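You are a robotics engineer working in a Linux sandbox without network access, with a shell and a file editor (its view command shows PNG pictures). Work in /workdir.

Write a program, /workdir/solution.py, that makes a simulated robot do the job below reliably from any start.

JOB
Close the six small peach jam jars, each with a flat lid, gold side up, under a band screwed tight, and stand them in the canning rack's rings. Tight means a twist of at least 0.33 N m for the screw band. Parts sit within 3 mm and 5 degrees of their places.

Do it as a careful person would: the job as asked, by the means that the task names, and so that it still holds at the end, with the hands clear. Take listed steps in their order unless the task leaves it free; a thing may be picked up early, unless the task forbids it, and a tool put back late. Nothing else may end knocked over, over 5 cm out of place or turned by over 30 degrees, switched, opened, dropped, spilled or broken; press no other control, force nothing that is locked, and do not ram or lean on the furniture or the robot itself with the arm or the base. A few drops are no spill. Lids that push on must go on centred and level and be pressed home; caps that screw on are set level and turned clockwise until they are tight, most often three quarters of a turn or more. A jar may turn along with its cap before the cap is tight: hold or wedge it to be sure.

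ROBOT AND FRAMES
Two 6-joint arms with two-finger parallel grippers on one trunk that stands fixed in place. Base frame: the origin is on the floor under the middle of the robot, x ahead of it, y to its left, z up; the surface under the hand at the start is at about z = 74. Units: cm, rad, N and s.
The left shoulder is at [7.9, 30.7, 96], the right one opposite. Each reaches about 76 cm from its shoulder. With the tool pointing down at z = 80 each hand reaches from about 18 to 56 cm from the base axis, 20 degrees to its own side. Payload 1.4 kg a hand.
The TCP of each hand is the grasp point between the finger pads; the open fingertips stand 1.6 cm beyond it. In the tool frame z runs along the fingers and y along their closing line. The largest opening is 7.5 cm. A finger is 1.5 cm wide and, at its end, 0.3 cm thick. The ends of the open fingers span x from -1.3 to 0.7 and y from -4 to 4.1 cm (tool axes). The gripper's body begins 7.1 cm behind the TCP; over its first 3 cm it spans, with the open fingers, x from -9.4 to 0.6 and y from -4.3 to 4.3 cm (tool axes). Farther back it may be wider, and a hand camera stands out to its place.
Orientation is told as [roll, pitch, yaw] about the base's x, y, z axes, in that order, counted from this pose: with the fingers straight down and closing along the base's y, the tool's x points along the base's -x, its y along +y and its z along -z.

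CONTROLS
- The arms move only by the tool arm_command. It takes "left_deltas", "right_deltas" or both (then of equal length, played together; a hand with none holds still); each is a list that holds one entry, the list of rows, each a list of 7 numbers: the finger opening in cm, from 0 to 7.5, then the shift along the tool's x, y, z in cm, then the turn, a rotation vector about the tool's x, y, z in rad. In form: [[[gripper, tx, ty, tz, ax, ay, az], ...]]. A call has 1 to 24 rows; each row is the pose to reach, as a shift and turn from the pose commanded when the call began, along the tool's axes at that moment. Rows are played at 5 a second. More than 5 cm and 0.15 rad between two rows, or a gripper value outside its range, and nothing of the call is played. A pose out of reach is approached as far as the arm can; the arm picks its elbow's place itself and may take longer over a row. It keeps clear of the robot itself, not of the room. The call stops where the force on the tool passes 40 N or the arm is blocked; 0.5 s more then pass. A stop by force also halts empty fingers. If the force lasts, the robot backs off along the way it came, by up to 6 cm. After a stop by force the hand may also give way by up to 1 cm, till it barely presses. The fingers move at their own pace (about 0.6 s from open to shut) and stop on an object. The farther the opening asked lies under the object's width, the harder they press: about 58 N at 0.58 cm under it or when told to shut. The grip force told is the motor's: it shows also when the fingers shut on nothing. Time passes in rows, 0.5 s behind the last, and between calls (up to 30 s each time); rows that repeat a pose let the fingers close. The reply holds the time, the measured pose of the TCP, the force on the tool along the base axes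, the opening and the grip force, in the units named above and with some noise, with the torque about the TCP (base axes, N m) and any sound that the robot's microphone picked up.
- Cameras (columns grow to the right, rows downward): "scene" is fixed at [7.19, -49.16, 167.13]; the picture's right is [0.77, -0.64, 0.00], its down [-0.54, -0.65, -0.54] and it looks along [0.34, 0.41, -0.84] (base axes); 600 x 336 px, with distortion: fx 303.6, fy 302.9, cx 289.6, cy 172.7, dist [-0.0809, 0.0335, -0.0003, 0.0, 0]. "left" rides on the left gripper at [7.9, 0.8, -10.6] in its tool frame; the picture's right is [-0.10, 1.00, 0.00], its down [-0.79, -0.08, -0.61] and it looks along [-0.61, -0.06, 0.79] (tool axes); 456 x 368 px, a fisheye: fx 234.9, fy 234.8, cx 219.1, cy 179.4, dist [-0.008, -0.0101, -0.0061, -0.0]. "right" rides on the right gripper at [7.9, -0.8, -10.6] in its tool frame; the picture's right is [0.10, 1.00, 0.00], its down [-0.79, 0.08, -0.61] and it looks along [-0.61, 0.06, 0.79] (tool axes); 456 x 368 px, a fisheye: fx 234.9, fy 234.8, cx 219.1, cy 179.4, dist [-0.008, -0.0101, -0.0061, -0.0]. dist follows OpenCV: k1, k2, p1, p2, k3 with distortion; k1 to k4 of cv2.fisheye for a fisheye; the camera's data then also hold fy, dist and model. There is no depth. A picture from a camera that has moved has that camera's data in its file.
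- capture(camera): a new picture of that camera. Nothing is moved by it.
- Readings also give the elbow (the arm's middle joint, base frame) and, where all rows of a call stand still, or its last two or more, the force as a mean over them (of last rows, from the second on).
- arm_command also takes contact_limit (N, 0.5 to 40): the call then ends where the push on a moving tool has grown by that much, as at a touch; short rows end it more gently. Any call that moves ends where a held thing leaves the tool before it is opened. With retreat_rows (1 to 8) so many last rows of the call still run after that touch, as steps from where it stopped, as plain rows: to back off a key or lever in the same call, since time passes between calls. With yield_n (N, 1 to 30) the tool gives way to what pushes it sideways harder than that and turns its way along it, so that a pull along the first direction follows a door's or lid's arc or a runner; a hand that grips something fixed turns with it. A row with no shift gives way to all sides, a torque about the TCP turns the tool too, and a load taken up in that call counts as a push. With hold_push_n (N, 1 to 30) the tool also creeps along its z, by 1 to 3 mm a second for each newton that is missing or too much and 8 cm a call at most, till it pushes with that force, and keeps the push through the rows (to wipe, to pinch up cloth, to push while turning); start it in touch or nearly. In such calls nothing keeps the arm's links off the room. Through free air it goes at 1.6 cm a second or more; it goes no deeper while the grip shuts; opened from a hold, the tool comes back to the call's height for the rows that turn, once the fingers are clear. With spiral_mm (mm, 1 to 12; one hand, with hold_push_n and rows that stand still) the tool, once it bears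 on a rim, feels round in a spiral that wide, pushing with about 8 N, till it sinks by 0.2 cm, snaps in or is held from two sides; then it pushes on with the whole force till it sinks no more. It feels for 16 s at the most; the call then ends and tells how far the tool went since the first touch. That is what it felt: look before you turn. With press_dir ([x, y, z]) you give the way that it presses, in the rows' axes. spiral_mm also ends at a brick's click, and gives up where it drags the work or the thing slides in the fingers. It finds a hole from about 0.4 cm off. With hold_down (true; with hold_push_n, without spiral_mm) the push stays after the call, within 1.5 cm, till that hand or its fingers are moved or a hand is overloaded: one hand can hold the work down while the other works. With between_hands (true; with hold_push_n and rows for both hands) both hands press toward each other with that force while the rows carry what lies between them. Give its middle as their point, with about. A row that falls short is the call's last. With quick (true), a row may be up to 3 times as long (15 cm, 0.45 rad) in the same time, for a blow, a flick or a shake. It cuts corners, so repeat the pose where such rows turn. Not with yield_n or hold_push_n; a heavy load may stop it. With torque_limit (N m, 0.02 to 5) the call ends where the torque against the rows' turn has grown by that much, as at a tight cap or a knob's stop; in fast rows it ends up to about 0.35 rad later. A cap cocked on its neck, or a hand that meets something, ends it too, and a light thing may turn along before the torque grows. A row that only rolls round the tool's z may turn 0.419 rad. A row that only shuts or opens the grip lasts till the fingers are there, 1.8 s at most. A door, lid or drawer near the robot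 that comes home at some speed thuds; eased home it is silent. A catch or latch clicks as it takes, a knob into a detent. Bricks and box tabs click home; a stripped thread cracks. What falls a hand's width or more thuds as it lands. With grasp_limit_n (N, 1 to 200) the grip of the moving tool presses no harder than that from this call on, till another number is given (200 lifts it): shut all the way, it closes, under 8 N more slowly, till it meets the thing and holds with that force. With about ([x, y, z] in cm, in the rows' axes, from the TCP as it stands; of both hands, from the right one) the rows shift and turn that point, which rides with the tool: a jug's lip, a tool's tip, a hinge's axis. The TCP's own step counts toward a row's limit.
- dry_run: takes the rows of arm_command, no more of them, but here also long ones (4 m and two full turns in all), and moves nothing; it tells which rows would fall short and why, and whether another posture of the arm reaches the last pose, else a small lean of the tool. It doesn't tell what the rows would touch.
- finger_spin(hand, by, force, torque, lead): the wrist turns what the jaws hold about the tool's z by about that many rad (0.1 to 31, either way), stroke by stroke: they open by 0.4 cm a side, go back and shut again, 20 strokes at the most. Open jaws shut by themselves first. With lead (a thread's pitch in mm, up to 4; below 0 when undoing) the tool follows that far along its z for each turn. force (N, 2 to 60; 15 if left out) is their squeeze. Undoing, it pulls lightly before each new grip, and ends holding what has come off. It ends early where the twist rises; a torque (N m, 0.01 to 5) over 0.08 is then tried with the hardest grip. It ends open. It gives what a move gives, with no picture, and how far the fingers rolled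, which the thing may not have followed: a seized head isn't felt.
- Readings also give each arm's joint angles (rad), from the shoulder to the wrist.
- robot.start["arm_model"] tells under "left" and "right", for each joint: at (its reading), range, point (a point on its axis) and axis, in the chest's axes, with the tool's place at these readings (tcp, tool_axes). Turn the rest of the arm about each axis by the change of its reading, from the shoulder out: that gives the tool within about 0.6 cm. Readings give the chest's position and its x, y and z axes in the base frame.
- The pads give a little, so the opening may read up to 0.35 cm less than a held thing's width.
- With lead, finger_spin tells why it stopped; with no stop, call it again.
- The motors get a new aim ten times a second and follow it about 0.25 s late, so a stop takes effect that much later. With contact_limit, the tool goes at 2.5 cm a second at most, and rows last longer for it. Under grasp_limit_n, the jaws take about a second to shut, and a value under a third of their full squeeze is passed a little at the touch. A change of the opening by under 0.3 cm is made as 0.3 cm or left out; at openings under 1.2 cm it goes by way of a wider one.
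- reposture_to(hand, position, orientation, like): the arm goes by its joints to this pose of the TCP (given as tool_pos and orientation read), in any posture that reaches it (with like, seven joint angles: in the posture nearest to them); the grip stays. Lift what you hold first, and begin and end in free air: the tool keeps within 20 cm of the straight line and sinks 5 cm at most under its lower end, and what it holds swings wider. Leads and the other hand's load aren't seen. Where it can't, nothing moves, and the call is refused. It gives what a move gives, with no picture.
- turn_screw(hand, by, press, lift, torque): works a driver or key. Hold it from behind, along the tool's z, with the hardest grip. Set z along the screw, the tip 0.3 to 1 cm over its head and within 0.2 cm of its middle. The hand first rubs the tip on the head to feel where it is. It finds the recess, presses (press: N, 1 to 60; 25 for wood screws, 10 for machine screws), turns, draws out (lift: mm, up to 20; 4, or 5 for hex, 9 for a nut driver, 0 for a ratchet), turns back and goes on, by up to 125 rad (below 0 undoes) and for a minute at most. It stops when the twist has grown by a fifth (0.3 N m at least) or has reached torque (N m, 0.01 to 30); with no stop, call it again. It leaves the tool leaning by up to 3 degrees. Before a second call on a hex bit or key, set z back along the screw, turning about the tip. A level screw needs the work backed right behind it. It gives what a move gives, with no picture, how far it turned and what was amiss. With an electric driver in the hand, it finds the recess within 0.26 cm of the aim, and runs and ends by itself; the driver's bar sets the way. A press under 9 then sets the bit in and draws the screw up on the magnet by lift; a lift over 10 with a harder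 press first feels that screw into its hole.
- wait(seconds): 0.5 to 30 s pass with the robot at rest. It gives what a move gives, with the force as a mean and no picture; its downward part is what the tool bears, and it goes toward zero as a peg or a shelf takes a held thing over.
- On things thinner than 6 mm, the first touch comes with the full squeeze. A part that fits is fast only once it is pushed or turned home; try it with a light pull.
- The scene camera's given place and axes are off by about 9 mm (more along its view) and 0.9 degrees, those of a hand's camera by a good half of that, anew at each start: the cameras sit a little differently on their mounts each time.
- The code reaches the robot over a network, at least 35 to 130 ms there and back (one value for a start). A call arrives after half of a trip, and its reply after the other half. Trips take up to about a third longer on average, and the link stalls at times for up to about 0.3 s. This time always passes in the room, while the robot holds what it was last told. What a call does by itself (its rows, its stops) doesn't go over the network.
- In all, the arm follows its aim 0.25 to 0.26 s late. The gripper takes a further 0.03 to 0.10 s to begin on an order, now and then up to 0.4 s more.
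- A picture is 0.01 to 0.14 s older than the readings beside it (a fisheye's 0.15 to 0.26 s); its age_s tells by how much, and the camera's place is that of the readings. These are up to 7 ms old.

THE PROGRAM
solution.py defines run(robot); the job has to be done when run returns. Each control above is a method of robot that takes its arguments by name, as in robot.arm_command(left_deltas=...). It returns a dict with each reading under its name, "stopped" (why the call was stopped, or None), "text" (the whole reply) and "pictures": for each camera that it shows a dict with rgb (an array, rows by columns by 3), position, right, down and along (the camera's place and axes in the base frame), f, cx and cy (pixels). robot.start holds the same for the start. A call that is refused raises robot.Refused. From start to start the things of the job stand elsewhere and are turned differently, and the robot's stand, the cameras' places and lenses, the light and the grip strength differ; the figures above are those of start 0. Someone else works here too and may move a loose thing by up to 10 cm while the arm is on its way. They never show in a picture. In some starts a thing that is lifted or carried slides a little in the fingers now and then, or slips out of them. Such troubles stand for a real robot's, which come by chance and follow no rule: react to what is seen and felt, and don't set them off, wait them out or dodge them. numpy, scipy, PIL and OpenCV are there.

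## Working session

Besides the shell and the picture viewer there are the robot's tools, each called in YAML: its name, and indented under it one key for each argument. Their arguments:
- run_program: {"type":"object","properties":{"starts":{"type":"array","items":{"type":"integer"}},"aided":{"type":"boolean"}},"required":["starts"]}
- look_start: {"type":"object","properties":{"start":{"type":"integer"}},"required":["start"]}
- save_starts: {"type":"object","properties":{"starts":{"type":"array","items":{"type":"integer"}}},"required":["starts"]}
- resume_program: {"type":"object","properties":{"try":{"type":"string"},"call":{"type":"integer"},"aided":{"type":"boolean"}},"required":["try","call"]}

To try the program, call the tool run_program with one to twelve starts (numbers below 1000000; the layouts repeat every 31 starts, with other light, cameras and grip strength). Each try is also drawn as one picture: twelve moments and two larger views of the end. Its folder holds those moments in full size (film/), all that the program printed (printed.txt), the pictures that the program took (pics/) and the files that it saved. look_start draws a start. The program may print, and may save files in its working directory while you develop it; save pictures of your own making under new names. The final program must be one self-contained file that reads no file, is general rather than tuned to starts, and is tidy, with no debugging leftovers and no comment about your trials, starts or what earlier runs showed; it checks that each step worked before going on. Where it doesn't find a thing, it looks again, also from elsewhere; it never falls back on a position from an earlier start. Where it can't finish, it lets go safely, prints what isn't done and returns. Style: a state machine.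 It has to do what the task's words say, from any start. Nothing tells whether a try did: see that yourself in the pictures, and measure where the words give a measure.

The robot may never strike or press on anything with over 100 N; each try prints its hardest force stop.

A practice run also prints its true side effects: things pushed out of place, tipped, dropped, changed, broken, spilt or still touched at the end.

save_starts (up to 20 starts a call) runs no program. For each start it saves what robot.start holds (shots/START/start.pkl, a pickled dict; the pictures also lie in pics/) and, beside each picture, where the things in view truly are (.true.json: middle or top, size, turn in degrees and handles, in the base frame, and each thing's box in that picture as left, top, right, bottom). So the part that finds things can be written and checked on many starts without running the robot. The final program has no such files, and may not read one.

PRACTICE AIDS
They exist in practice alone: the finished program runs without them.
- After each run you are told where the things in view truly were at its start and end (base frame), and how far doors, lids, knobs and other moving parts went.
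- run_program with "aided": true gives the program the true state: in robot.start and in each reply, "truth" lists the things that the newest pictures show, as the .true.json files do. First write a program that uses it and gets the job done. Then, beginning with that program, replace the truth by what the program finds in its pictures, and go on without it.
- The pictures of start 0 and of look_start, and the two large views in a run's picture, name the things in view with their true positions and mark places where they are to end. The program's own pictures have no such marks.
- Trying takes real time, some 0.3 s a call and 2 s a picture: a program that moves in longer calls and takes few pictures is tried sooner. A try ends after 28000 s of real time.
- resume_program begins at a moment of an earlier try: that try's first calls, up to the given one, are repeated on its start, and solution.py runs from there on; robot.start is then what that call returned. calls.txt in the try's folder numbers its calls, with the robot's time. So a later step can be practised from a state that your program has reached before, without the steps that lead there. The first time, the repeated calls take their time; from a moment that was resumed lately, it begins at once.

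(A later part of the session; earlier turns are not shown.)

run_program:
  starts: [3,12,39,75,69,80,62,64,66,68,73,76]
  aided: true

```text
start 3: the program ran to its end; ended at 2074 s after 1147 calls; force stops 0; side effects: none; picture: runs/052_start3/film.png
truly, at the start (base frame, cm): canning rack middle [48.8, 8.7, 75.6], turned -90.0 degrees; small peach jam jar middle [52.1, 61.5, 78.9], turned -67.0 degrees; flat jam lid middle [50.9, -15.1, 76.0], turned 172.0 degrees; small peach jam jar middle [52.2, 45.7, 78.9], turned 146.0 degrees; flat jam lid middle [49.4, -25.0, 76.0], turned 172.0 degrees; small peach jam jar middle [52.0, 32.9, 78.9], turned 162.0 degrees; flat jam lid middle [48.0, -34.9, 76.0], turned 172.0 degrees; small peach jam jar middle [71.7, 49.2, 78.9], turned 66.0 degrees; flat jam lid middle [60.8, -16.5, 76.0], turned 172.0 degrees; small peach jam jar middle [63.1, 33.1, 78.9], turned 85.0 degrees; flat jam lid middle [59.3, -26.4, 76.0], turned 172.0 degrees; small peach jam jar middle [63.6, 20.6, 78.9], turned -172.0 degrees; flat jam lid middle [57.9, -36.3, 76.0], turned 172.0 degrees; screw band middle [31.5, 6.3, 74.8], turned 122.0 degrees; screw band middle [33.2, 25.6, 74.8], turned -111.0 degrees; screw band middle [31.7, -18.9, 74.8], turned 166.0 degrees
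truly, at the end (base frame, cm): canning rack middle [48.8, 8.7, 75.6], turned -90.0 degrees; small peach jam jar middle [44.1, 8.8, 79.4], turned 124.0 degrees; flat jam lid middle [53.7, -1.0, 84.3], turned 72.0 degrees; small peach jam jar middle [44.0, 18.5, 79.4], turned 11.0 degrees; flat jam lid middle [53.8, 8.7, 84.3], turned 128.0 degrees; small peach jam jar middle [53.8, 8.6, 79.4], turned 27.0 degrees; flat jam lid middle [53.8, 18.5, 84.3], turned 144.0 degrees; small peach jam jar middle [31.0, -15.6, 78.9], turned -40.0 degrees; flat jam lid middle [44.1, 8.7, 84.3], turned 114.0 degrees; small peach jam jar middle [53.7, -1.0, 79.4], turned -91.0 degrees; flat jam lid middle [53.2, -20.6, 75.0], turned -167.0 degrees; small peach jam jar middle [53.8, 18.4, 79.4], turned 81.0 degrees; flat jam lid middle [44.0, 18.5, 84.3], turned 151.0 degrees; screw band middle [53.7, -1.0, 83.9], turned 92.0 degrees; screw band middle [44.0, 18.5, 83.9], turned -132.0 degrees; screw band middle [53.8, 18.4, 83.9], turned -121.0 degrees
42 misfit [(9, 0.56), (9, 0.9)]
887 put_lid: stopped in row 7 (right hand): the held thing left the tool; the commanded pose is now the measured one
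1147 Not done: 1 of the jars are not closed tight, 1 do not stand in the rack.
1147 calls 1147 setbacks 1 cpu 47

start 12: the program ran to its end; ended at 2210 s after 1249 calls; force stops 0; side effects: none; picture: runs/052_start12/film.png
truly, at the start (base frame, cm): canning rack middle [48.3, -0.9, 75.6], turned -89.0 degrees; small peach jam jar middle [66.5, 47.6, 78.9], turned -141.0 degrees; flat jam lid middle [48.8, -26.5, 76.0], turned -171.0 degrees; small peach jam jar middle [28.1, 20.6, 78.9], turned -124.0 degrees; flat jam lid middle [50.4, -36.3, 76.0], turned -171.0 degrees; small peach jam jar middle [63.5, 2.7, 78.9], turned -105.0 degrees; flat jam lid middle [52.0, -46.2, 76.0], turned -171.0 degrees; small peach jam jar middle [54.6, 42.7, 78.9], turned -172.0 degrees; flat jam lid middle [58.7, -24.9, 76.0], turned -171.0 degrees; small peach jam jar middle [41.9, 31.2, 78.9], turned -93.0 degrees; flat jam lid middle [60.3, -34.7, 76.0], turned -171.0 degrees; small peach jam jar middle [42.0, 42.1, 78.9], turned 74.0 degrees; flat jam lid middle [61.9, -44.6, 76.0], turned -171.0 degrees; screw band middle [29.9, -14.7, 74.8], turned 69.0 degrees; screw band middle [29.7, 31.4, 74.8], turned -107.0 degrees; screw band middle [34.6, -32.4, 74.8], turned -157.0 degrees
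truly, at the end (base frame, cm): canning rack middle [48.3, -0.9, 75.6], turned -89.0 degrees; small peach jam jar middle [43.6, -10.6, 79.4], turned 5.0 degrees; flat jam lid middle [53.4, -10.4, 84.3], turned 102.0 degrees; small peach jam jar middle [53.3, -10.5, 79.4], turned 69.0 degrees; flat jam lid middle [53.0, 8.9, 84.3], turned 165.0 degrees; small peach jam jar middle [53.0, 8.9, 79.4], turned 89.0 degrees; flat jam lid middle [52.9, -0.8, 84.3], turned 176.0 degrees; small peach jam jar middle [43.4, -1.1, 79.4], turned 2.0 degrees; flat jam lid middle [43.4, 8.7, 84.3], turned 159.0 degrees; small peach jam jar middle [52.9, -0.8, 79.4], turned 126.0 degrees; flat jam lid middle [43.5, -1.1, 84.3], turned 130.0 degrees; small peach jam jar middle [43.4, 8.6, 79.4], turned -79.0 degrees; flat jam lid middle [43.6, -10.6, 84.3], turned 124.0 degrees; screw band middle [53.3, -10.5, 83.9], turned 59.0 degrees; screw band middle [43.4, -1.1, 83.9], turned -171.0 degrees; screw band middle [53.0, 8.9, 83.9], turned -79.0 degrees
42 misfit [(9, 0.66), (9, 0.89)]
1249 All six jars are closed tight and stand in the rack.
1249 calls 1249 setbacks 0 cpu 24

start 39: the program ran to its end; ended at 2372 s after 1329 calls; force stops 0; side effects: none; picture: runs/052_start39/film.png
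truly, at the start (base frame, cm): canning rack middle [44.8, 2.9, 75.6], turned 179.0 degrees; small peach jam jar middle [50.6, 56.9, 78.9], turned -178.0 degrees; flat jam lid middle [49.8, -22.8, 76.0], turned -158.0 degrees; small peach jam jar middle [51.6, 36.7, 78.9], turned -120.0 degrees; flat jam lid middle [53.5, -32.1, 76.0], turned -158.0 degrees; small peach jam jar middle [66.0, 32.6, 78.9], turned -88.0 degrees; flat jam lid middle [57.2, -41.3, 76.0], turned -158.0 degrees; small peach jam jar middle [72.4, 43.9, 78.9], turned -59.0 degrees; flat jam lid middle [59.1, -19.1, 76.0], turned -158.0 degrees; small peach jam jar middle [47.8, 20.1, 78.9], turned -139.0 degrees; flat jam lid middle [62.8, -28.3, 76.0], turned -158.0 degrees; small peach jam jar middle [62.5, 20.0, 78.9], turned 151.0 degrees; flat jam lid middle [66.5, -37.6, 76.0], turned -158.0 degrees; screw band middle [39.1, -16.0, 74.8], turned -180.0 degrees; screw band middle [36.2, 29.5, 74.8], turned 84.0 degrees; screw band middle [38.6, -26.7, 74.8], turned 154.0 degrees
truly, at the end (base frame, cm): canning rack middle [44.8, 2.9, 75.6], turned 179.0 degrees; flat jam lid middle [54.6, 7.6, 84.3], turned 168.0 degrees; flat jam lid middle [54.3, -2.1, 84.3], turned 124.0 degrees; flat jam lid middle [44.9, 7.7, 84.3], turned 152.0 degrees; small peach jam jar middle [35.0, -1.8, 79.4], turned 120.0 degrees; flat jam lid middle [44.7, -2.0, 84.3], turned 121.0 degrees; small peach jam jar middle [54.6, 7.6, 79.4], turned 141.0 degrees; flat jam lid middle [35.1, 8.0, 84.3], turned 147.0 degrees; small peach jam jar middle [54.3, -2.1, 79.4], turned 43.0 degrees; screw band middle [44.9, 7.7, 83.9], turned -161.0 degrees; screw band middle [54.6, 7.6, 83.9], turned -128.0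 degrees; screw band middle [35.1, 8.0, 83.9], turned 4.0 degrees; screw band middle [54.3, -2.1, 83.9], turned -176.0 degrees
42 misfit [(9, 0.9), (9, 0.67)]
664 shift: stopped in row 15 (left hand): the held thing left the tool; the commanded pose is now the measured one
1329 All six jars are closed tight and stand in the rack.
1329 calls 1329 setbacks 1 cpu 29

start 75: the program ran to its end; ended at 2988 s after 1655 calls; force stops 0; side effects: none; picture: runs/052_start75/film.png
truly, at the start (base frame, cm): canning rack middle [33.8, 11.2, 75.6], turned 178.0 degrees; small peach jam jar middle [31.3, 55.8, 78.9], turned -106.0 degrees; flat jam lid middle [33.5, -7.5, 76.0], turned 180.0 degrees; small peach jam jar middle [19.6, 27.1, 78.9], turned 100.0 degrees; flat jam lid middle [33.5, -17.5, 76.0], turned 180.0 degrees; small peach jam jar middle [43.3, 46.8, 78.9], turned 3.0 degrees; flat jam lid middle [33.5, -27.5, 76.0], turned 180.0 degrees; small peach jam jar middle [51.4, 61.3, 78.9], turned -115.0 degrees; flat jam lid middle [43.5, -7.5, 76.0], turned 180.0 degrees; small peach jam jar middle [45.3, 30.8, 78.9], turned 112.0 degrees; flat jam lid middle [43.5, -17.5, 76.0], turned 180.0 degrees; small peach jam jar middle [54.3, 42.0, 78.9], turned -170.0 degrees; flat jam lid middle [43.5, -27.5, 76.0], turned 180.0 degrees; screw band middle [53.2, -16.6, 74.8], turned -12.0 degrees; screw band middle [29.4, 38.0, 74.8], turned -18.0 degrees; screw band middle [23.8, -17.8, 74.8], turned -24.0 degrees
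truly, at the end (base frame, cm): canning rack middle [33.7, 11.2, 75.6], turned 178.0 degrees; small peach jam jar middle [24.3, 16.4, 79.4], turned 155.0 degrees; flat jam lid middle [43.2, 5.9, 84.3], turned 108.0 degrees; flat jam lid middle [43.6, 15.6, 84.3], turned 109.0 degrees; small peach jam jar middle [43.2, 5.9, 79.4], turned -105.0 degrees; flat jam lid middle [24.4, 16.4, 84.3], turned 171.0 degrees; small peach jam jar middle [43.6, 15.6, 79.4], turned -26.0 degrees; flat jam lid middle [33.9, 16.0, 84.3], turned 97.0 degrees; screw band middle [33.9, 16.0, 83.9], turned 103.0 degrees; screw band middle [43.2, 5.9, 83.9], turned 18.0 degrees; screw band middle [24.3, 16.4, 83.9], turned 153.0 degrees; screw band middle [43.6, 15.6, 83.9], turned 132.0 degrees; lid board middle [38.5, -17.5, 74.9], turned -90.0 degrees
42 misfit [(9, 0.52), (9, 0.99)]
111 put_lid: the lid is not where it was
1655 All six jars are closed tight and stand in the rack.
1655 calls 1655 setbacks 1 cpu 83

start 69: the program ran to its end; ended at 2810 s after 1494 calls; force stops 0; side effects: none; picture: runs/052_start69/film.png
truly, at the start (base frame, cm): canning rack middle [38.5, 5.0, 75.6], turned -90.0 degrees; small peach jam jar middle [60.6, 34.2, 78.9], turned -25.0 degrees; flat jam lid middle [36.4, -16.2, 76.0], turned 179.0 degrees; small peach jam jar middle [33.7, 40.1, 78.9], turned -178.0 degrees; flat jam lid middle [36.2, -26.1, 76.0], turned 179.0 degrees; small peach jam jar middle [20.3, 19.1, 78.9], turned -60.0 degrees; flat jam lid middle [35.9, -36.1, 76.0], turned 179.0 degrees; small peach jam jar middle [55.2, 48.9, 78.9], turned -123.0 degrees; flat jam lid middle [46.4, -16.4, 76.0], turned 179.0 degrees; small peach jam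 jar middle [52.8, 19.1, 78.9], turned -1.0 degrees; flat jam lid middle [46.2, -26.4, 76.0], turned 179.0 degrees; small peach jam jar middle [37.3, 29.5, 78.9], turned -120.0 degrees; flat jam lid middle [45.9, -36.4, 76.0], turned 179.0 degrees; screw band middle [22.9, -4.9, 74.8], turned 13.0 degrees; screw band middle [22.2, 32.6, 74.8], turned 15.0 degrees; screw band middle [21.3, -30.8, 74.8], turned 148.0 degrees
truly, at the end (base frame, cm): canning rack middle [38.5, 5.0, 75.6], turned -90.0 degrees; small peach jam jar middle [33.7, 4.9, 79.4], turned 176.0 degrees; flat jam lid middle [43.2, -4.6, 84.3], turned 121.0 degrees; small peach jam jar middle [33.7, 14.7, 79.4], turned 34.0 degrees; flat jam lid middle [43.3, 14.6, 84.3], turned -168.0 degrees; small peach jam jar middle [43.3, 14.7, 79.4], turned -9.0 degrees; flat jam lid middle [43.4, 4.9, 84.3], turned -175.0 degrees; small peach jam jar middle [33.7, -4.7, 79.4], turned 89.0 degrees; flat jam lid middle [33.7, -4.7, 84.3], turned -170.0 degrees; small peach jam jar middle [43.2, -4.6, 79.4], turned -170.0 degrees; flat jam lid middle [33.7, 14.7, 84.3], turned -166.0 degrees; small peach jam jar middle [43.3, 4.9, 79.4], turned 89.0 degrees; flat jam lid middle [33.7, 4.9, 84.3], turned 177.0 degrees; screw band middle [43.2, -4.6, 83.9], turned -120.0 degrees; screw band middle [33.7, 14.7, 83.9], turned 7.0 degrees; screw band middle [43.3, 14.7, 83.9], turned -127.0 degrees
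42 misfit [(9, 0.72), (9, 0.73)]
484 stand_in_rack: stopped in row 7 (left hand): the held thing left the tool; the commanded pose is now the measured one
1260 put_lid: stopped in row 6 (right hand): the held thing left the tool; the commanded pose is now the measured one
1494 All six jars are closed tight and stand in the rack.
1494 calls 1494 setbacks 2 cpu 58

start 80: the program ran to its end; ended at 2852 s after 1606 calls; force stops 0; side effects: none; picture: runs/052_start80/film.png
truly, at the start (base frame, cm): canning rack middle [40.3, 13.6, 75.6], turned -90.0 degrees; small peach jam jar middle [31.9, 64.7, 78.9], turned 119.0 degrees; flat jam lid middle [33.1, -13.2, 76.0], turned -171.0 degrees; small peach jam jar middle [22.2, 47.0, 78.9], turned -147.0 degrees; flat jam lid middle [34.6, -23.1, 76.0], turned -171.0 degrees; small peach jam jar middle [33.7, 39.7, 78.9], turned -167.0 degrees; flat jam lid middle [36.2, -33.0, 76.0], turned -171.0 degrees; small peach jam jar middle [49.7, 56.4, 78.9], turned 2.0 degrees; flat jam lid middle [43.0, -11.7, 76.0], turned -171.0 degrees; small peach jam jar middle [62.3, 44.8, 78.9], turned -121.0 degrees; flat jam lid middle [44.5, -21.6, 76.0], turned -171.0 degrees; small peach jam jar middle [48.3, 39.0, 78.9], turned -164.0 degrees; flat jam lid middle [46.1, -31.5, 76.0], turned -171.0 degrees; screw band middle [20.1, 1.8, 74.8], turned -95.0 degrees; screw band middle [21.1, 35.4, 74.8], turned -170.0 degrees; screw band middle [23.2, -16.3, 74.8], turned 101.0 degrees
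truly, at the end (base frame, cm): canning rack middle [40.3, 13.6, 75.6], turned -90.0 degrees; small peach jam jar middle [35.5, 4.0, 79.4], turned -42.0 degrees; small peach jam jar middle [45.1, 23.3, 79.4], turned 151.0 degrees; flat jam lid middle [45.1, 23.3, 84.3], turned -142.0 degrees; small peach jam jar middle [35.6, 13.6, 79.4], turned -94.0 degrees; flat jam lid middle [35.6, 13.6, 84.3], turned 162.0 degrees; small peach jam jar middle [35.5, 23.3, 79.4], turned 80.0 degrees; small peach jam jar middle [45.1, 13.5, 79.4], turned 146.0 degrees; flat jam lid middle [35.5, 23.2, 84.3], turned -175.0 degrees; screw band middle [35.6, 13.6, 83.9], turned -105.0 degrees; screw band middle [35.5, 23.3, 83.9], turned -172.0 degrees; screw band middle [45.1, 23.3, 83.9], turned -116.0 degrees; lid board middle [39.6, -22.4, 74.9], turned -81.0 degrees
41 misfit [(9, 0.61), (9, 0.84)]
86 shift: the open jar has moved
414 put_lid: the lid is not where it was
1267 put_lid: the lid is not where it was
1358 shift: the left arm finds no free way
1606 All six jars are closed tight and stand in the rack.
1606 calls 1606 setbacks 4 cpu 65

start 62: the program ran to its end; ended at 2361 s after 1304 calls; force stops 0; side effects: none; picture: runs/052_start62/film.png
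truly, at the start (base frame, cm): canning rack middle [51.3, 3.7, 75.6], turned -88.0 degrees; small peach jam jar middle [43.5, 56.7, 78.9], turned 111.0 degrees; flat jam lid middle [42.4, -21.0, 76.0], turned -178.0 degrees; small peach jam jar middle [72.5, 40.2, 78.9], turned -143.0 degrees; flat jam lid middle [42.7, -31.0, 76.0], turned -178.0 degrees; small peach jam jar middle [37.0, 28.5, 78.9], turned 84.0 degrees; flat jam lid middle [43.0, -41.0, 76.0], turned -178.0 degrees; small peach jam jar middle [60.8, 51.6, 78.9], turned 48.0 degrees; flat jam lid middle [52.4, -20.7, 76.0], turned -178.0 degrees; small peach jam jar middle [49.4, 27.3, 78.9], turned 119.0 degrees; flat jam lid middle [52.7, -30.7, 76.0], turned -178.0 degrees; small peach jam jar middle [61.7, 30.3, 78.9], turned -105.0 degrees; flat jam lid middle [53.0, -40.7, 76.0], turned -178.0 degrees; screw band middle [31.4, -6.5, 74.8], turned 176.0 degrees; screw band middle [52.5, 40.7, 74.8], turned 164.0 degrees; screw band middle [31.6, -17.4, 74.8], turned 177.0 degrees
truly, at the end (base frame, cm): canning rack middle [51.3, 3.7, 75.6], turned -88.0 degrees; small peach jam jar middle [46.3, 13.3, 79.4], turned -48.0 degrees; small peach jam jar middle [46.7, 3.5, 79.4], turned 76.0 degrees; small peach jam jar middle [46.7, -6.0, 79.4], turned -150.0 degrees; flat jam lid middle [46.6, 3.5, 84.3], turned 132.0 degrees; small peach jam jar middle [56.0, 13.5, 79.4], turned -4.0 degrees; flat jam lid middle [46.3, 13.3, 84.3], turned 156.0 degrees; screw band middle [46.7, 3.5, 83.9], turned 115.0 degrees; screw band middle [46.3, 13.3, 83.9], turned 153.0 degrees; lid board middle [47.7, -30.8, 74.9], turned -88.0 degrees
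42 misfit [(9, 0.79), (9, 0.74)]
256 shift: stopped in row 4 (left hand): the held thing left the tool; the commanded pose is now the measured one
666 shift: stopped in row 8 (left hand): the held thing left the tool; the commanded pose is now the measured one
952 put_band: the band has moved
1304 All six jars are closed tight and stand in the rack.
1304 calls 1304 setbacks 3 cpu 35

start 64: the program ran to its end; ended at 2302 s after 1277 calls; force stops 0; side effects: none; picture: runs/052_start64/film.png
truly, at the start (base frame, cm): canning rack middle [44.7, 15.6, 75.6], turned -7.0 degrees; small peach jam jar middle [62.7, 56.6, 78.9], turned -141.0 degrees; flat jam lid middle [48.5, -8.3, 76.0], turned 171.0 degrees; small peach jam jar middle [42.8, 59.6, 78.9], turned 41.0 degrees; flat jam lid middle [46.9, -18.1, 76.0], turned 171.0 degrees; small peach jam jar middle [41.0, 32.4, 78.9], turned -174.0 degrees; flat jam lid middle [45.3, -28.0, 76.0], turned 171.0 degrees; small peach jam jar middle [48.9, 48.2, 78.9], turned 90.0 degrees; flat jam lid middle [58.4, -9.9, 76.0], turned 171.0 degrees; small peach jam jar middle [61.7, 33.9, 78.9], turned -87.0 degrees; flat jam lid middle [56.8, -19.8, 76.0], turned 171.0 degrees; small peach jam jar middle [52.4, 35.7, 78.9], turned 82.0 degrees; flat jam lid middle [55.1, -29.6, 76.0], turned 171.0 degrees; screw band middle [33.2, -6.1, 74.8], turned -104.0 degrees; screw band middle [30.2, 32.2, 74.8], turned -79.0 degrees; screw band middle [31.2, -26.3, 74.8], turned -179.0 degrees
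truly, at the end (base frame, cm): canning rack middle [44.7, 15.6, 75.6], turned -7.0 degrees; small peach jam jar middle [34.8, 11.9, 79.4], turned 50.0 degrees; flat jam lid middle [45.4, 20.5, 84.3], turned 128.0 degrees; small peach jam jar middle [35.8, 21.6, 79.4], turned -117.0 degrees; flat jam lid middle [53.8, 9.7, 84.3], turned 114.0 degrees; small peach jam jar middle [55.0, 19.2, 79.4], turned 62.0 degrees; flat jam lid middle [55.1, 19.2, 84.3], turned 143.0 degrees; small peach jam jar middle [44.2, 10.8, 79.4], turned -63.0 degrees; flat jam lid middle [34.7, 11.9, 84.3], turned 121.0 degrees; small peach jam jar middle [45.3, 20.5, 79.4], turned 153.0 degrees; flat jam lid middle [35.8, 21.6, 84.3], turned 143.0 degrees; small peach jam jar middle [53.8, 9.7, 79.4], turned -51.0 degrees; flat jam lid middle [44.3, 10.8, 84.3], turned 145.0 degrees; screw band middle [53.8, 9.7, 83.9], turned -77.0 degrees; screw band middle [44.2, 10.8, 83.9], turned -26.0 degrees; screw band middle [55.0, 19.2, 83.9], turned -48.0 degrees
42 misfit [(9, 0.69), (9, 0.99)]
1277 All six jars are closed tight and stand in the rack.
1277 calls 1277 setbacks 0 cpu 25

start 66: the program ran to its end; ended at 2482 s after 1340 calls; force stops 0; side effects: none; picture: runs/052_start66/film.png
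truly, at the start (base frame, cm): canning rack middle [52.5, 9.9, 75.6], turned -93.0 degrees; small peach jam jar middle [45.2, 34.0, 78.9], turned 19.0 degrees; flat jam lid middle [52.4, -13.7, 76.0], turned 177.0 degrees; small peach jam jar middle [45.4, 47.3, 78.9], turned -166.0 degrees; flat jam lid middle [51.8, -23.7, 76.0], turned 177.0 degrees; small peach jam jar middle [30.8, 47.1, 78.9], turned -111.0 degrees; flat jam lid middle [51.2, -33.7, 76.0], turned 177.0 degrees; small peach jam jar middle [61.4, 34.0, 78.9], turned -175.0 degrees; flat jam lid middle [62.4, -14.3, 76.0], turned 177.0 degrees; small peach jam jar middle [72.3, 44.3, 78.9], turned -103.0 degrees; flat jam lid middle [61.8, -24.3, 76.0], turned 177.0 degrees; small peach jam jar middle [29.2, 33.1, 78.9], turned 6.0 degrees; flat jam lid middle [61.2, -34.3, 76.0], turned 177.0 degrees; screw band middle [31.2, -8.4, 74.8], turned -150.0 degrees; screw band middle [31.2, 13.0, 74.8], turned 23.0 degrees; screw band middle [38.0, -41.5, 74.8], turned -1.0 degrees
truly, at the end (base frame, cm): canning rack middle [52.5, 9.9, 75.6], turned -93.0 degrees; flat jam lid middle [56.8, 0.0, 84.3], turned 133.0 degrees; flat jam lid middle [57.3, 9.7, 84.3], turned 133.0 degrees; small peach jam jar middle [56.8, -0.1, 79.4], turned 81.0 degrees; small peach jam jar middle [48.1, 19.8, 79.4], turned 65.0 degrees; flat jam lid middle [47.3, 0.4, 84.3], turned 128.0 degrees; screw band middle [57.3, 9.7, 83.9], turned -124.0 degrees; screw band middle [56.8, -0.1, 83.9], turned 104.0 degrees; screw band middle [47.2, 0.4, 83.9], turned 42.0 degrees
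42 misfit [(9, 0.62), (9, 1.17)]
1340 All six jars are closed tight and stand in the rack.
1340 calls 1340 setbacks 0 cpu 25

start 68: the program ran to its end; ended at 2195 s after 1167 calls; force stops 0; side effects: none; picture: runs/052_start68/film.png
truly, at the start (base frame, cm): canning rack middle [42.0, 14.8, 75.6], turned -86.0 degrees; small peach jam jar middle [36.1, 66.4, 78.9], turned 125.0 degrees; flat jam lid middle [42.5, -8.8, 76.0], turned -179.0 degrees; small peach jam jar middle [20.1, 24.1, 78.9], turned 20.0 degrees; flat jam lid middle [42.7, -18.8, 76.0], turned -179.0 degrees; small peach jam jar middle [41.3, 42.2, 78.9], turned -162.0 degrees; flat jam lid middle [42.8, -28.8, 76.0], turned -179.0 degrees; small peach jam jar middle [58.6, 59.1, 78.9], turned -19.0 degrees; flat jam lid middle [52.5, -8.7, 76.0], turned -179.0 degrees; small peach jam jar middle [36.8, 53.1, 78.9], turned -113.0 degrees; flat jam lid middle [52.7, -18.7, 76.0], turned -179.0 degrees; small peach jam jar middle [25.4, 37.6, 78.9], turned -165.0 degrees; flat jam lid middle [52.8, -28.7, 76.0], turned -179.0 degrees; screw band middle [23.7, 8.8, 74.8], turned 179.0 degrees; screw band middle [52.5, 45.5, 74.8], turned 117.0 degrees; screw band middle [28.4, -23.6, 74.8], turned 9.0 degrees
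truly, at the end (base frame, cm): canning rack middle [42.0, 14.8, 75.6], turned -86.0 degrees; small peach jam jar middle [37.3, 14.4, 79.4], turned -44.0 degrees; flat jam lid middle [47.4, 5.5, 84.3], turned 107.0 degrees; small peach jam jar middle [47.4, 5.5, 79.4], turned 48.0 degrees; flat jam lid middle [38.0, 4.8, 84.3], turned 127.0 degrees; small peach jam jar middle [36.4, 24.0, 79.4], turned 96.0 degrees; flat jam lid middle [36.4, 24.0, 84.3], turned 170.0 degrees; screw band middle [36.4, 24.0, 83.9], turned 66.0 degrees; screw band middle [47.4, 5.5, 83.9], turned 156.0 degrees; screw band middle [38.0, 4.8, 83.9], turned -38.0 degrees
42 misfit [(9, 0.55), (9, 0.89)]
1167 All six jars are closed tight and stand in the rack.
1167 calls 1167 setbacks 0 cpu 23

start 73: the program ran to its end; ended at 2359 s after 1314 calls; force stops 0; side effects: none; picture: runs/052_start73/film.png
truly, at the start (base frame, cm): canning rack middle [43.4, 19.2, 75.6], turned -93.0 degrees; small peach jam jar middle [44.4, 63.8, 78.9], turned -135.0 degrees; flat jam lid middle [38.5, -2.5, 76.0], turned 180.0 degrees; small peach jam jar middle [26.2, 38.2, 78.9], turned -3.0 degrees; flat jam lid middle [38.5, -12.5, 76.0], turned 180.0 degrees; small peach jam jar middle [43.3, 43.4, 78.9], turned 102.0 degrees; flat jam lid middle [38.5, -22.5, 76.0], turned 180.0 degrees; small peach jam jar middle [61.5, 63.2, 78.9], turned 36.0 degrees; flat jam lid middle [48.5, -2.5, 76.0], turned 180.0 degrees; small peach jam jar middle [46.5, 52.8, 78.9], turned -171.0 degrees; flat jam lid middle [48.5, -12.5, 76.0], turned 180.0 degrees; small peach jam jar middle [57.4, 44.3, 78.9], turned 5.0 degrees; flat jam lid middle [48.5, -22.5, 76.0], turned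 180.0 degrees; screw band middle [26.6, 12.2, 74.8], turned -165.0 degrees; screw band middle [26.3, 25.0, 74.8], turned -16.0 degrees; screw band middle [22.6, -6.9, 74.8], turned -46.0 degrees
truly, at the end (base frame, cm): canning rack middle [43.4, 19.2, 75.6], turned -93.0 degrees; small peach jam jar middle [38.6, 19.6, 79.4], turned 33.0 degrees; flat jam lid middle [48.3, 18.9, 84.3], turned 121.0 degrees; small peach jam jar middle [48.7, 28.7, 79.4], turned -118.0 degrees; flat jam lid middle [48.7, 28.7, 84.3], turned 139.0 degrees; small peach jam jar middle [48.3, 18.9, 79.4], turned -63.0 degrees; flat jam lid middle [38.2, 9.6, 84.3], turned 139.0 degrees; small peach jam jar middle [38.2, 9.7, 79.4], turned -161.0 degrees; flat jam lid middle [38.6, 19.6, 84.3], turned 139.0 degrees; small peach jam jar middle [39.1, 29.2, 79.4], turned 66.0 degrees; flat jam lid middle [39.1, 29.2, 84.3], turned 155.0 degrees; small peach jam jar middle [47.8, 9.3, 79.4], turned -170.0 degrees; flat jam lid middle [47.8, 9.3, 84.3], turned 149.0 degrees; screw band middle [47.8, 9.3, 83.9], turned -144.0 degrees; screw band middle [39.1, 29.2, 83.9], turned 62.0 degrees; screw band middle [48.3, 18.9, 83.9], turned 5.0 degrees
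42 misfit [(9, 0.67), (9, 0.93)]
130 put_lid: the jar has moved
1314 All six jars are closed tight and stand in the rack.
1314 calls 1314 setbacks 1 cpu 30

start 76: the program ran to its end; ended at 2434 s after 1295 calls; force stops 0; side effects: none; picture: runs/052_start76/film.png
truly, at the start (base frame, cm): canning rack middle [40.6, 19.8, 75.6], turned -89.0 degrees; small peach jam jar middle [33.9, 70.8, 78.9], turned 120.0 degrees; flat jam lid middle [32.8, -3.2, 76.0], turned 175.0 degrees; small peach jam jar middle [39.4, 58.9, 78.9], turned 133.0 degrees; flat jam lid middle [31.9, -13.2, 76.0], turned 175.0 degrees; small peach jam jar middle [33.2, 47.1, 78.9], turned -179.0 degrees; flat jam lid middle [31.1, -23.2, 76.0], turned 175.0 degrees; small peach jam jar middle [49.6, 65.7, 78.9], turned 10.0 degrees; flat jam lid middle [42.8, -4.1, 76.0], turned 175.0 degrees; small peach jam jar middle [63.0, 49.8, 78.9], turned -132.0 degrees; flat jam lid middle [41.9, -14.1, 76.0], turned 175.0 degrees; small peach jam jar middle [49.3, 43.7, 78.9], turned -177.0 degrees; flat jam lid middle [41.0, -24.0, 76.0], turned 175.0 degrees; screw band middle [19.5, -22.1, 74.8], turned -7.0 degrees; screw band middle [23.2, 47.6, 74.8], turned 98.0 degrees; screw band middle [59.2, -8.5, 74.8], turned -36.0 degrees
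truly, at the end (base frame, cm): canning rack middle [40.6, 19.8, 75.6], turned -89.0 degrees; small peach jam jar middle [35.8, 19.7, 79.4], turned -59.0 degrees; flat jam lid middle [35.6, 29.5, 84.3], turned 116.0 degrees; small peach jam jar middle [35.6, 29.4, 79.4], turned 84.0 degrees; flat jam lid middle [35.8, 19.7, 84.3], turned 138.0 degrees; flat jam lid middle [45.7, 10.4, 84.3], turned 148.0 degrees; screw band middle [35.8, 19.7, 83.9], turned -78.0 degrees; screw band middle [45.7, 10.4, 83.9], turned -50.0 degrees; screw band middle [35.6, 29.4, 83.9], turned 88.0 degrees
42 misfit [(9, 0.61), (9, 1.06)]
1295 All six jars are closed tight and stand in the rack.
1295 calls 1295 setbacks 0 cpu 35
```

```bash
cd /workdir; cat tmp/tr.sh tmp/vv.py; tmp/tr.sh 052_start3 865 1147 | cut -c1-170 | head -50; tmp/tr.sh 052_start69 1245 1345 | cut -c1-170 | head -30
```

```text
#!/bin/bash
# tr.sh run from to [grep-v pattern]
awk -v a=${2:-0} -v b=${3:-99999} '{n=$1+0; if($1 ~ /^[0-9]+$/) k=n} k>=a && k<=b' /workdir/runs/$1/trace.txt | grep -Ev "${4:-^$}" | sed -E 's/  +/ /g; s/\[ /[/g; s/ \]/]/g; s/true-est /T/; s/([ \[-])0\./\1./g; s/\/1\.00//; s/ t0$//; s/(\.[0-9]{2})[0-9]+/\1/g' | cut -c1-150
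# vv.py scale box run:n run:n ...
exec(open('dev/offline.py').read())
s=int(sys.argv[1]); box=None if sys.argv[2]=='-' else tuple(map(int,sys.argv[2].split(',')))
ims=[show(pic(loadrun(a.split(':')[0]),int(a.split(':')[1])),[],s,box) for a in sys.argv[3:]]
per=max(1,1400//ims[0].shape[1]); ims+=[0*ims[0]]*(-len(ims)%per if len(ims)>per else 0)
cv2.imwrite('tmp/a.png',np.vstack([np.hstack(ims[i:i+per]) for i in range(0,len(ims),per)]))
 867 release [30.7 -16.12 74.4] F[-.9 -.1 4.4] M[.02 .22 -.04] w6.57
870 PUT_LID right lid [58.89 -26.97 75.8] lean .45 .0 > [30.7 -16.12 83.65] .0
 874 locate LID d[.09 -.1 .03] s0.92 T[-.26 -.05 -.03]
 879 last_loo LID d[-.02 -.19 .14] s0.91 T[-.24 .14 -.16]
 884 grasp [58.96 -27.24 75.96] F[-.3 . -.3] M[. -.04 -.01] w6.54
 885 lift [58.71 -27.29 77.62] F[.8 .6 -.8] M[. -.01 .01] w6.54
 886 check_ho LID d[.17 -.04 -.08] s0.68 T[-.37 .19 -.18]
 [887] stopped: stopped in row 7 (right hand): the held thing left the tool; the commanded pose is now the measured one
put_lid: stopped in row 7 (right hand): the held thing left the tool; the commanded pose is now the measured one
887 RECOVER 
 888 release [46.72 -17.14 88.42] F[-2.5 -.6 -1.3] M[.02 -.02 -.01] w4.59
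891 SURVEY 
 {'open jar': 2, 'closed jar': 4, 'lid': 2, 'band': 2} ledge 16.1
927 PUT_LID right lid [60.42 -17.14 75.8] lean .60 .0 > [30.94 -16.03 83.65] .0
 929 locate LID d[.12 -.01 .02] s0.96 T[-.18 -.09 -.02]
 932 last_loo LID d[-.01 -.3 .08] s0.97 T[-.17 .21 -.1]
 936 grasp [60.5 -17.33 75.9] F[.1 .2 .5] M[-.01 .04 .02] w6.54
 937 lift [60.13 -17.46 77.47] F[-.6 -.2 -.8] M[-.01 -.02 .] w6.54
 938 check_ho LID d[.22 -.01 -.06] s0.77 T[-.31 .13 -.26] t1
 940 locate JAR d[.13 .09 -.02] s0.91 T[-.19 -.11 .02]
 940 check_ho LID d[.1 .11 -.07] s0.61 T[-.28 -.16 -.05] t1
 947 hover_over [31.16 -15.96 84.7] F[1.1 .1 -.6] M[-.01 .02 .04] w6.54
 948 jam [.03 -.04 .] T[-.22 -.06 .02]
 951 release [31.11 -15.92 83.94] F[.3 -.6 .7] M[-.01 .04 -.03] w6.54
 953 lay_lid F[-.6 .1 -.3] M[.04 . .01] w7.5
 955 locate LID d[-.15 -.07 -.16] s0.96 T[-.04 -.04 .11]
955 SHIFT left band [35.5 36.31 74.] lean .00 .0 > [30.44 .12 74.] .0
 958 locate BAND d[.13 -.17 -.08] s0.87 
 960 last_loo BAND d[-.03 .1 .02] s0.89 
 966 grasp [35.6 36.29 73.94] F[.8 . -.1] M[-.01 -.04 .01] w7.1
 967 lift [35.6 36.3 76.43] F[.6 -.3 -.1] M[-.03 -.01 .01] w7.1
 968 check_ho BAND d[.01 -.07 .08] s0.92/0.91 
 977 release [30.41 .19 74.11] F[-.8 .8 2.6] M[-.08 -.02 .01] w7.1
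979 PUT_BAND right band [30.41 .19 74.] lean .00 .0 > [30.91 -16.01 83.28] 1.9
 984 locate BAND d[.01 .29 -.05] s0.84 
 987 last_loo BAND d[.19 -.12 .04] s0.83 
 995 grasp [30.54 .41 73.99] F[-.1 -.5 .2] M[. . -.01] w7.13
 996 lift [30.51 .31 76.19] F[.7 -.3 -.7] M[-.03 -.01 .02] w7.13
 997 check_ho BAND d[-.01 -.11 .02] s0.85/0.92 
 999 locate LID_ON_JAR d[-.1 -.09 -.03] s1.00 T[.06 .05 .03]
 999 check_ho BAND d[-.02 .01 -.03] s0.83/0.92 
 1003 hover_over [30.86 -16.12 84.3] F[. .2 -.1] M[.03 .01 -.01] w7.13
 1007 press_down 83.23 [30.6 -16. 83.24] F[.1 . 6.9] M[.16 -.15 -.03] w7.13
1007 START_THREAD 
 1010 turn_band [29.83 -16.33 73.67] F[-.7 -.1 2.7] M[-.07 -.11 -.06] w7.1
 1012 lift [29.67 -16.41 75.91] F[.6 . -4.5] M[.04 -.03 .01] w7.1
1012 SCREW_TIGHT 
 1019 jam [-.1 -.03 .] T[.03 .14 .]
 1023 grip_jar_body F[-.1 2.3 -.3] M[-.08 -.11 .02] w6.23
 [1026] stopped: stopped in row 4 (right hand): the torque grew by the amount asked; the commanded pose is now the measured one
1245 PUT_LID right lid [46.93 -16.25 75.8] lean .15 -.25 > [24.14 -18.93 83.65] .0
 1249 locate LID d[.05 -.1 .01] s0.82 T[-.01 -.05 -.01]
 1252 last_loo LID d[.11 -.14 .05] s0.89 T[-.12 .09 -.06]
 1255 grasp [47.08 -16.47 75.86] F[. .5 .] M[.03 . .] w6.52
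 1256 lift [46.83 -16.52 77.84] F[-.1 -.1 -1.] M[. . .01] w6.52
 1257 check_ho LID d[.08 -.05 .01] s0.79 T[-.23 .26 -.09] t1
 1259 locate JAR d[.03 .43 -.] s0.76 T[.01 -.18 .]
 1259 check_ho LID d[-.16 -.06 -.12] s0.65 T[.12 -.18 -.31] t2
 [1260] stopped: stopped in row 6 (right hand): the held thing left the tool; the commanded pose is now the measured one
put_lid: stopped in row 6 (right hand): the held thing left the tool; the commanded pose is now the measured one
1260 RECOVER 
 1261 release [24.05 -18.38 85.51] F[.8 .4 -.1] M[.03 -.03 .] w4.87
1265 SURVEY 
 {'jar with a lid': 1, 'closed jar': 5, 'band': 1} ledge 17.3
1301 SHIFT left band [38.39 53.68 74.] lean .00 .0 > [30.11 33.26 74.] .0
 1303 locate BAND d[.11 -.06 -.02] s0.87 T[-.06 -.25 .02]
 1305 last_loo BAND d[-.05 -. .08] s0.92 T[-.01 -.25 -.07]
 1314 grasp [38.4 53.68 74.07] F[-.5 -.5 -.3] M[.01 . -.02] w7.08
 1315 lift [38.28 53.52 76.25] F[-.1 -.6 -1.1] M[. -.02 .01] w7.08
 1316 check_ho BAND d[.08 -.01 -.02] s0.92/0.92 T[-.09 -.17 -.1]
 1324 release [30.21 33.22 73.94] F[-.8 -.3 1.9] M[-.02 .04 .04] w7.08
1326 SHIFT right band [30.21 33.22 74.] lean .90 .0 > [29.11 -46.74 74.] -.5
 1330 locate BAND d[-.1 .13 -.11] s0.96 T[. -.2 .11]
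 1333 last_loo BAND d[.41 -.22 .14] s0.92 T[-.41 .02 -.04]
 1338 grasp [30.55 33.11 74.04] F[-.8 -3.3 1.] M[.01 .03 .02] w7.2
 1339 lift [30.34 32.7 75.26] F[-.7 .2 -.4] M[. .01 .] w7.2
 1340 check_ho BAND d[.08 .09 .01] s0.84/0.74 T[-.21 -.05 -.22] t2
```

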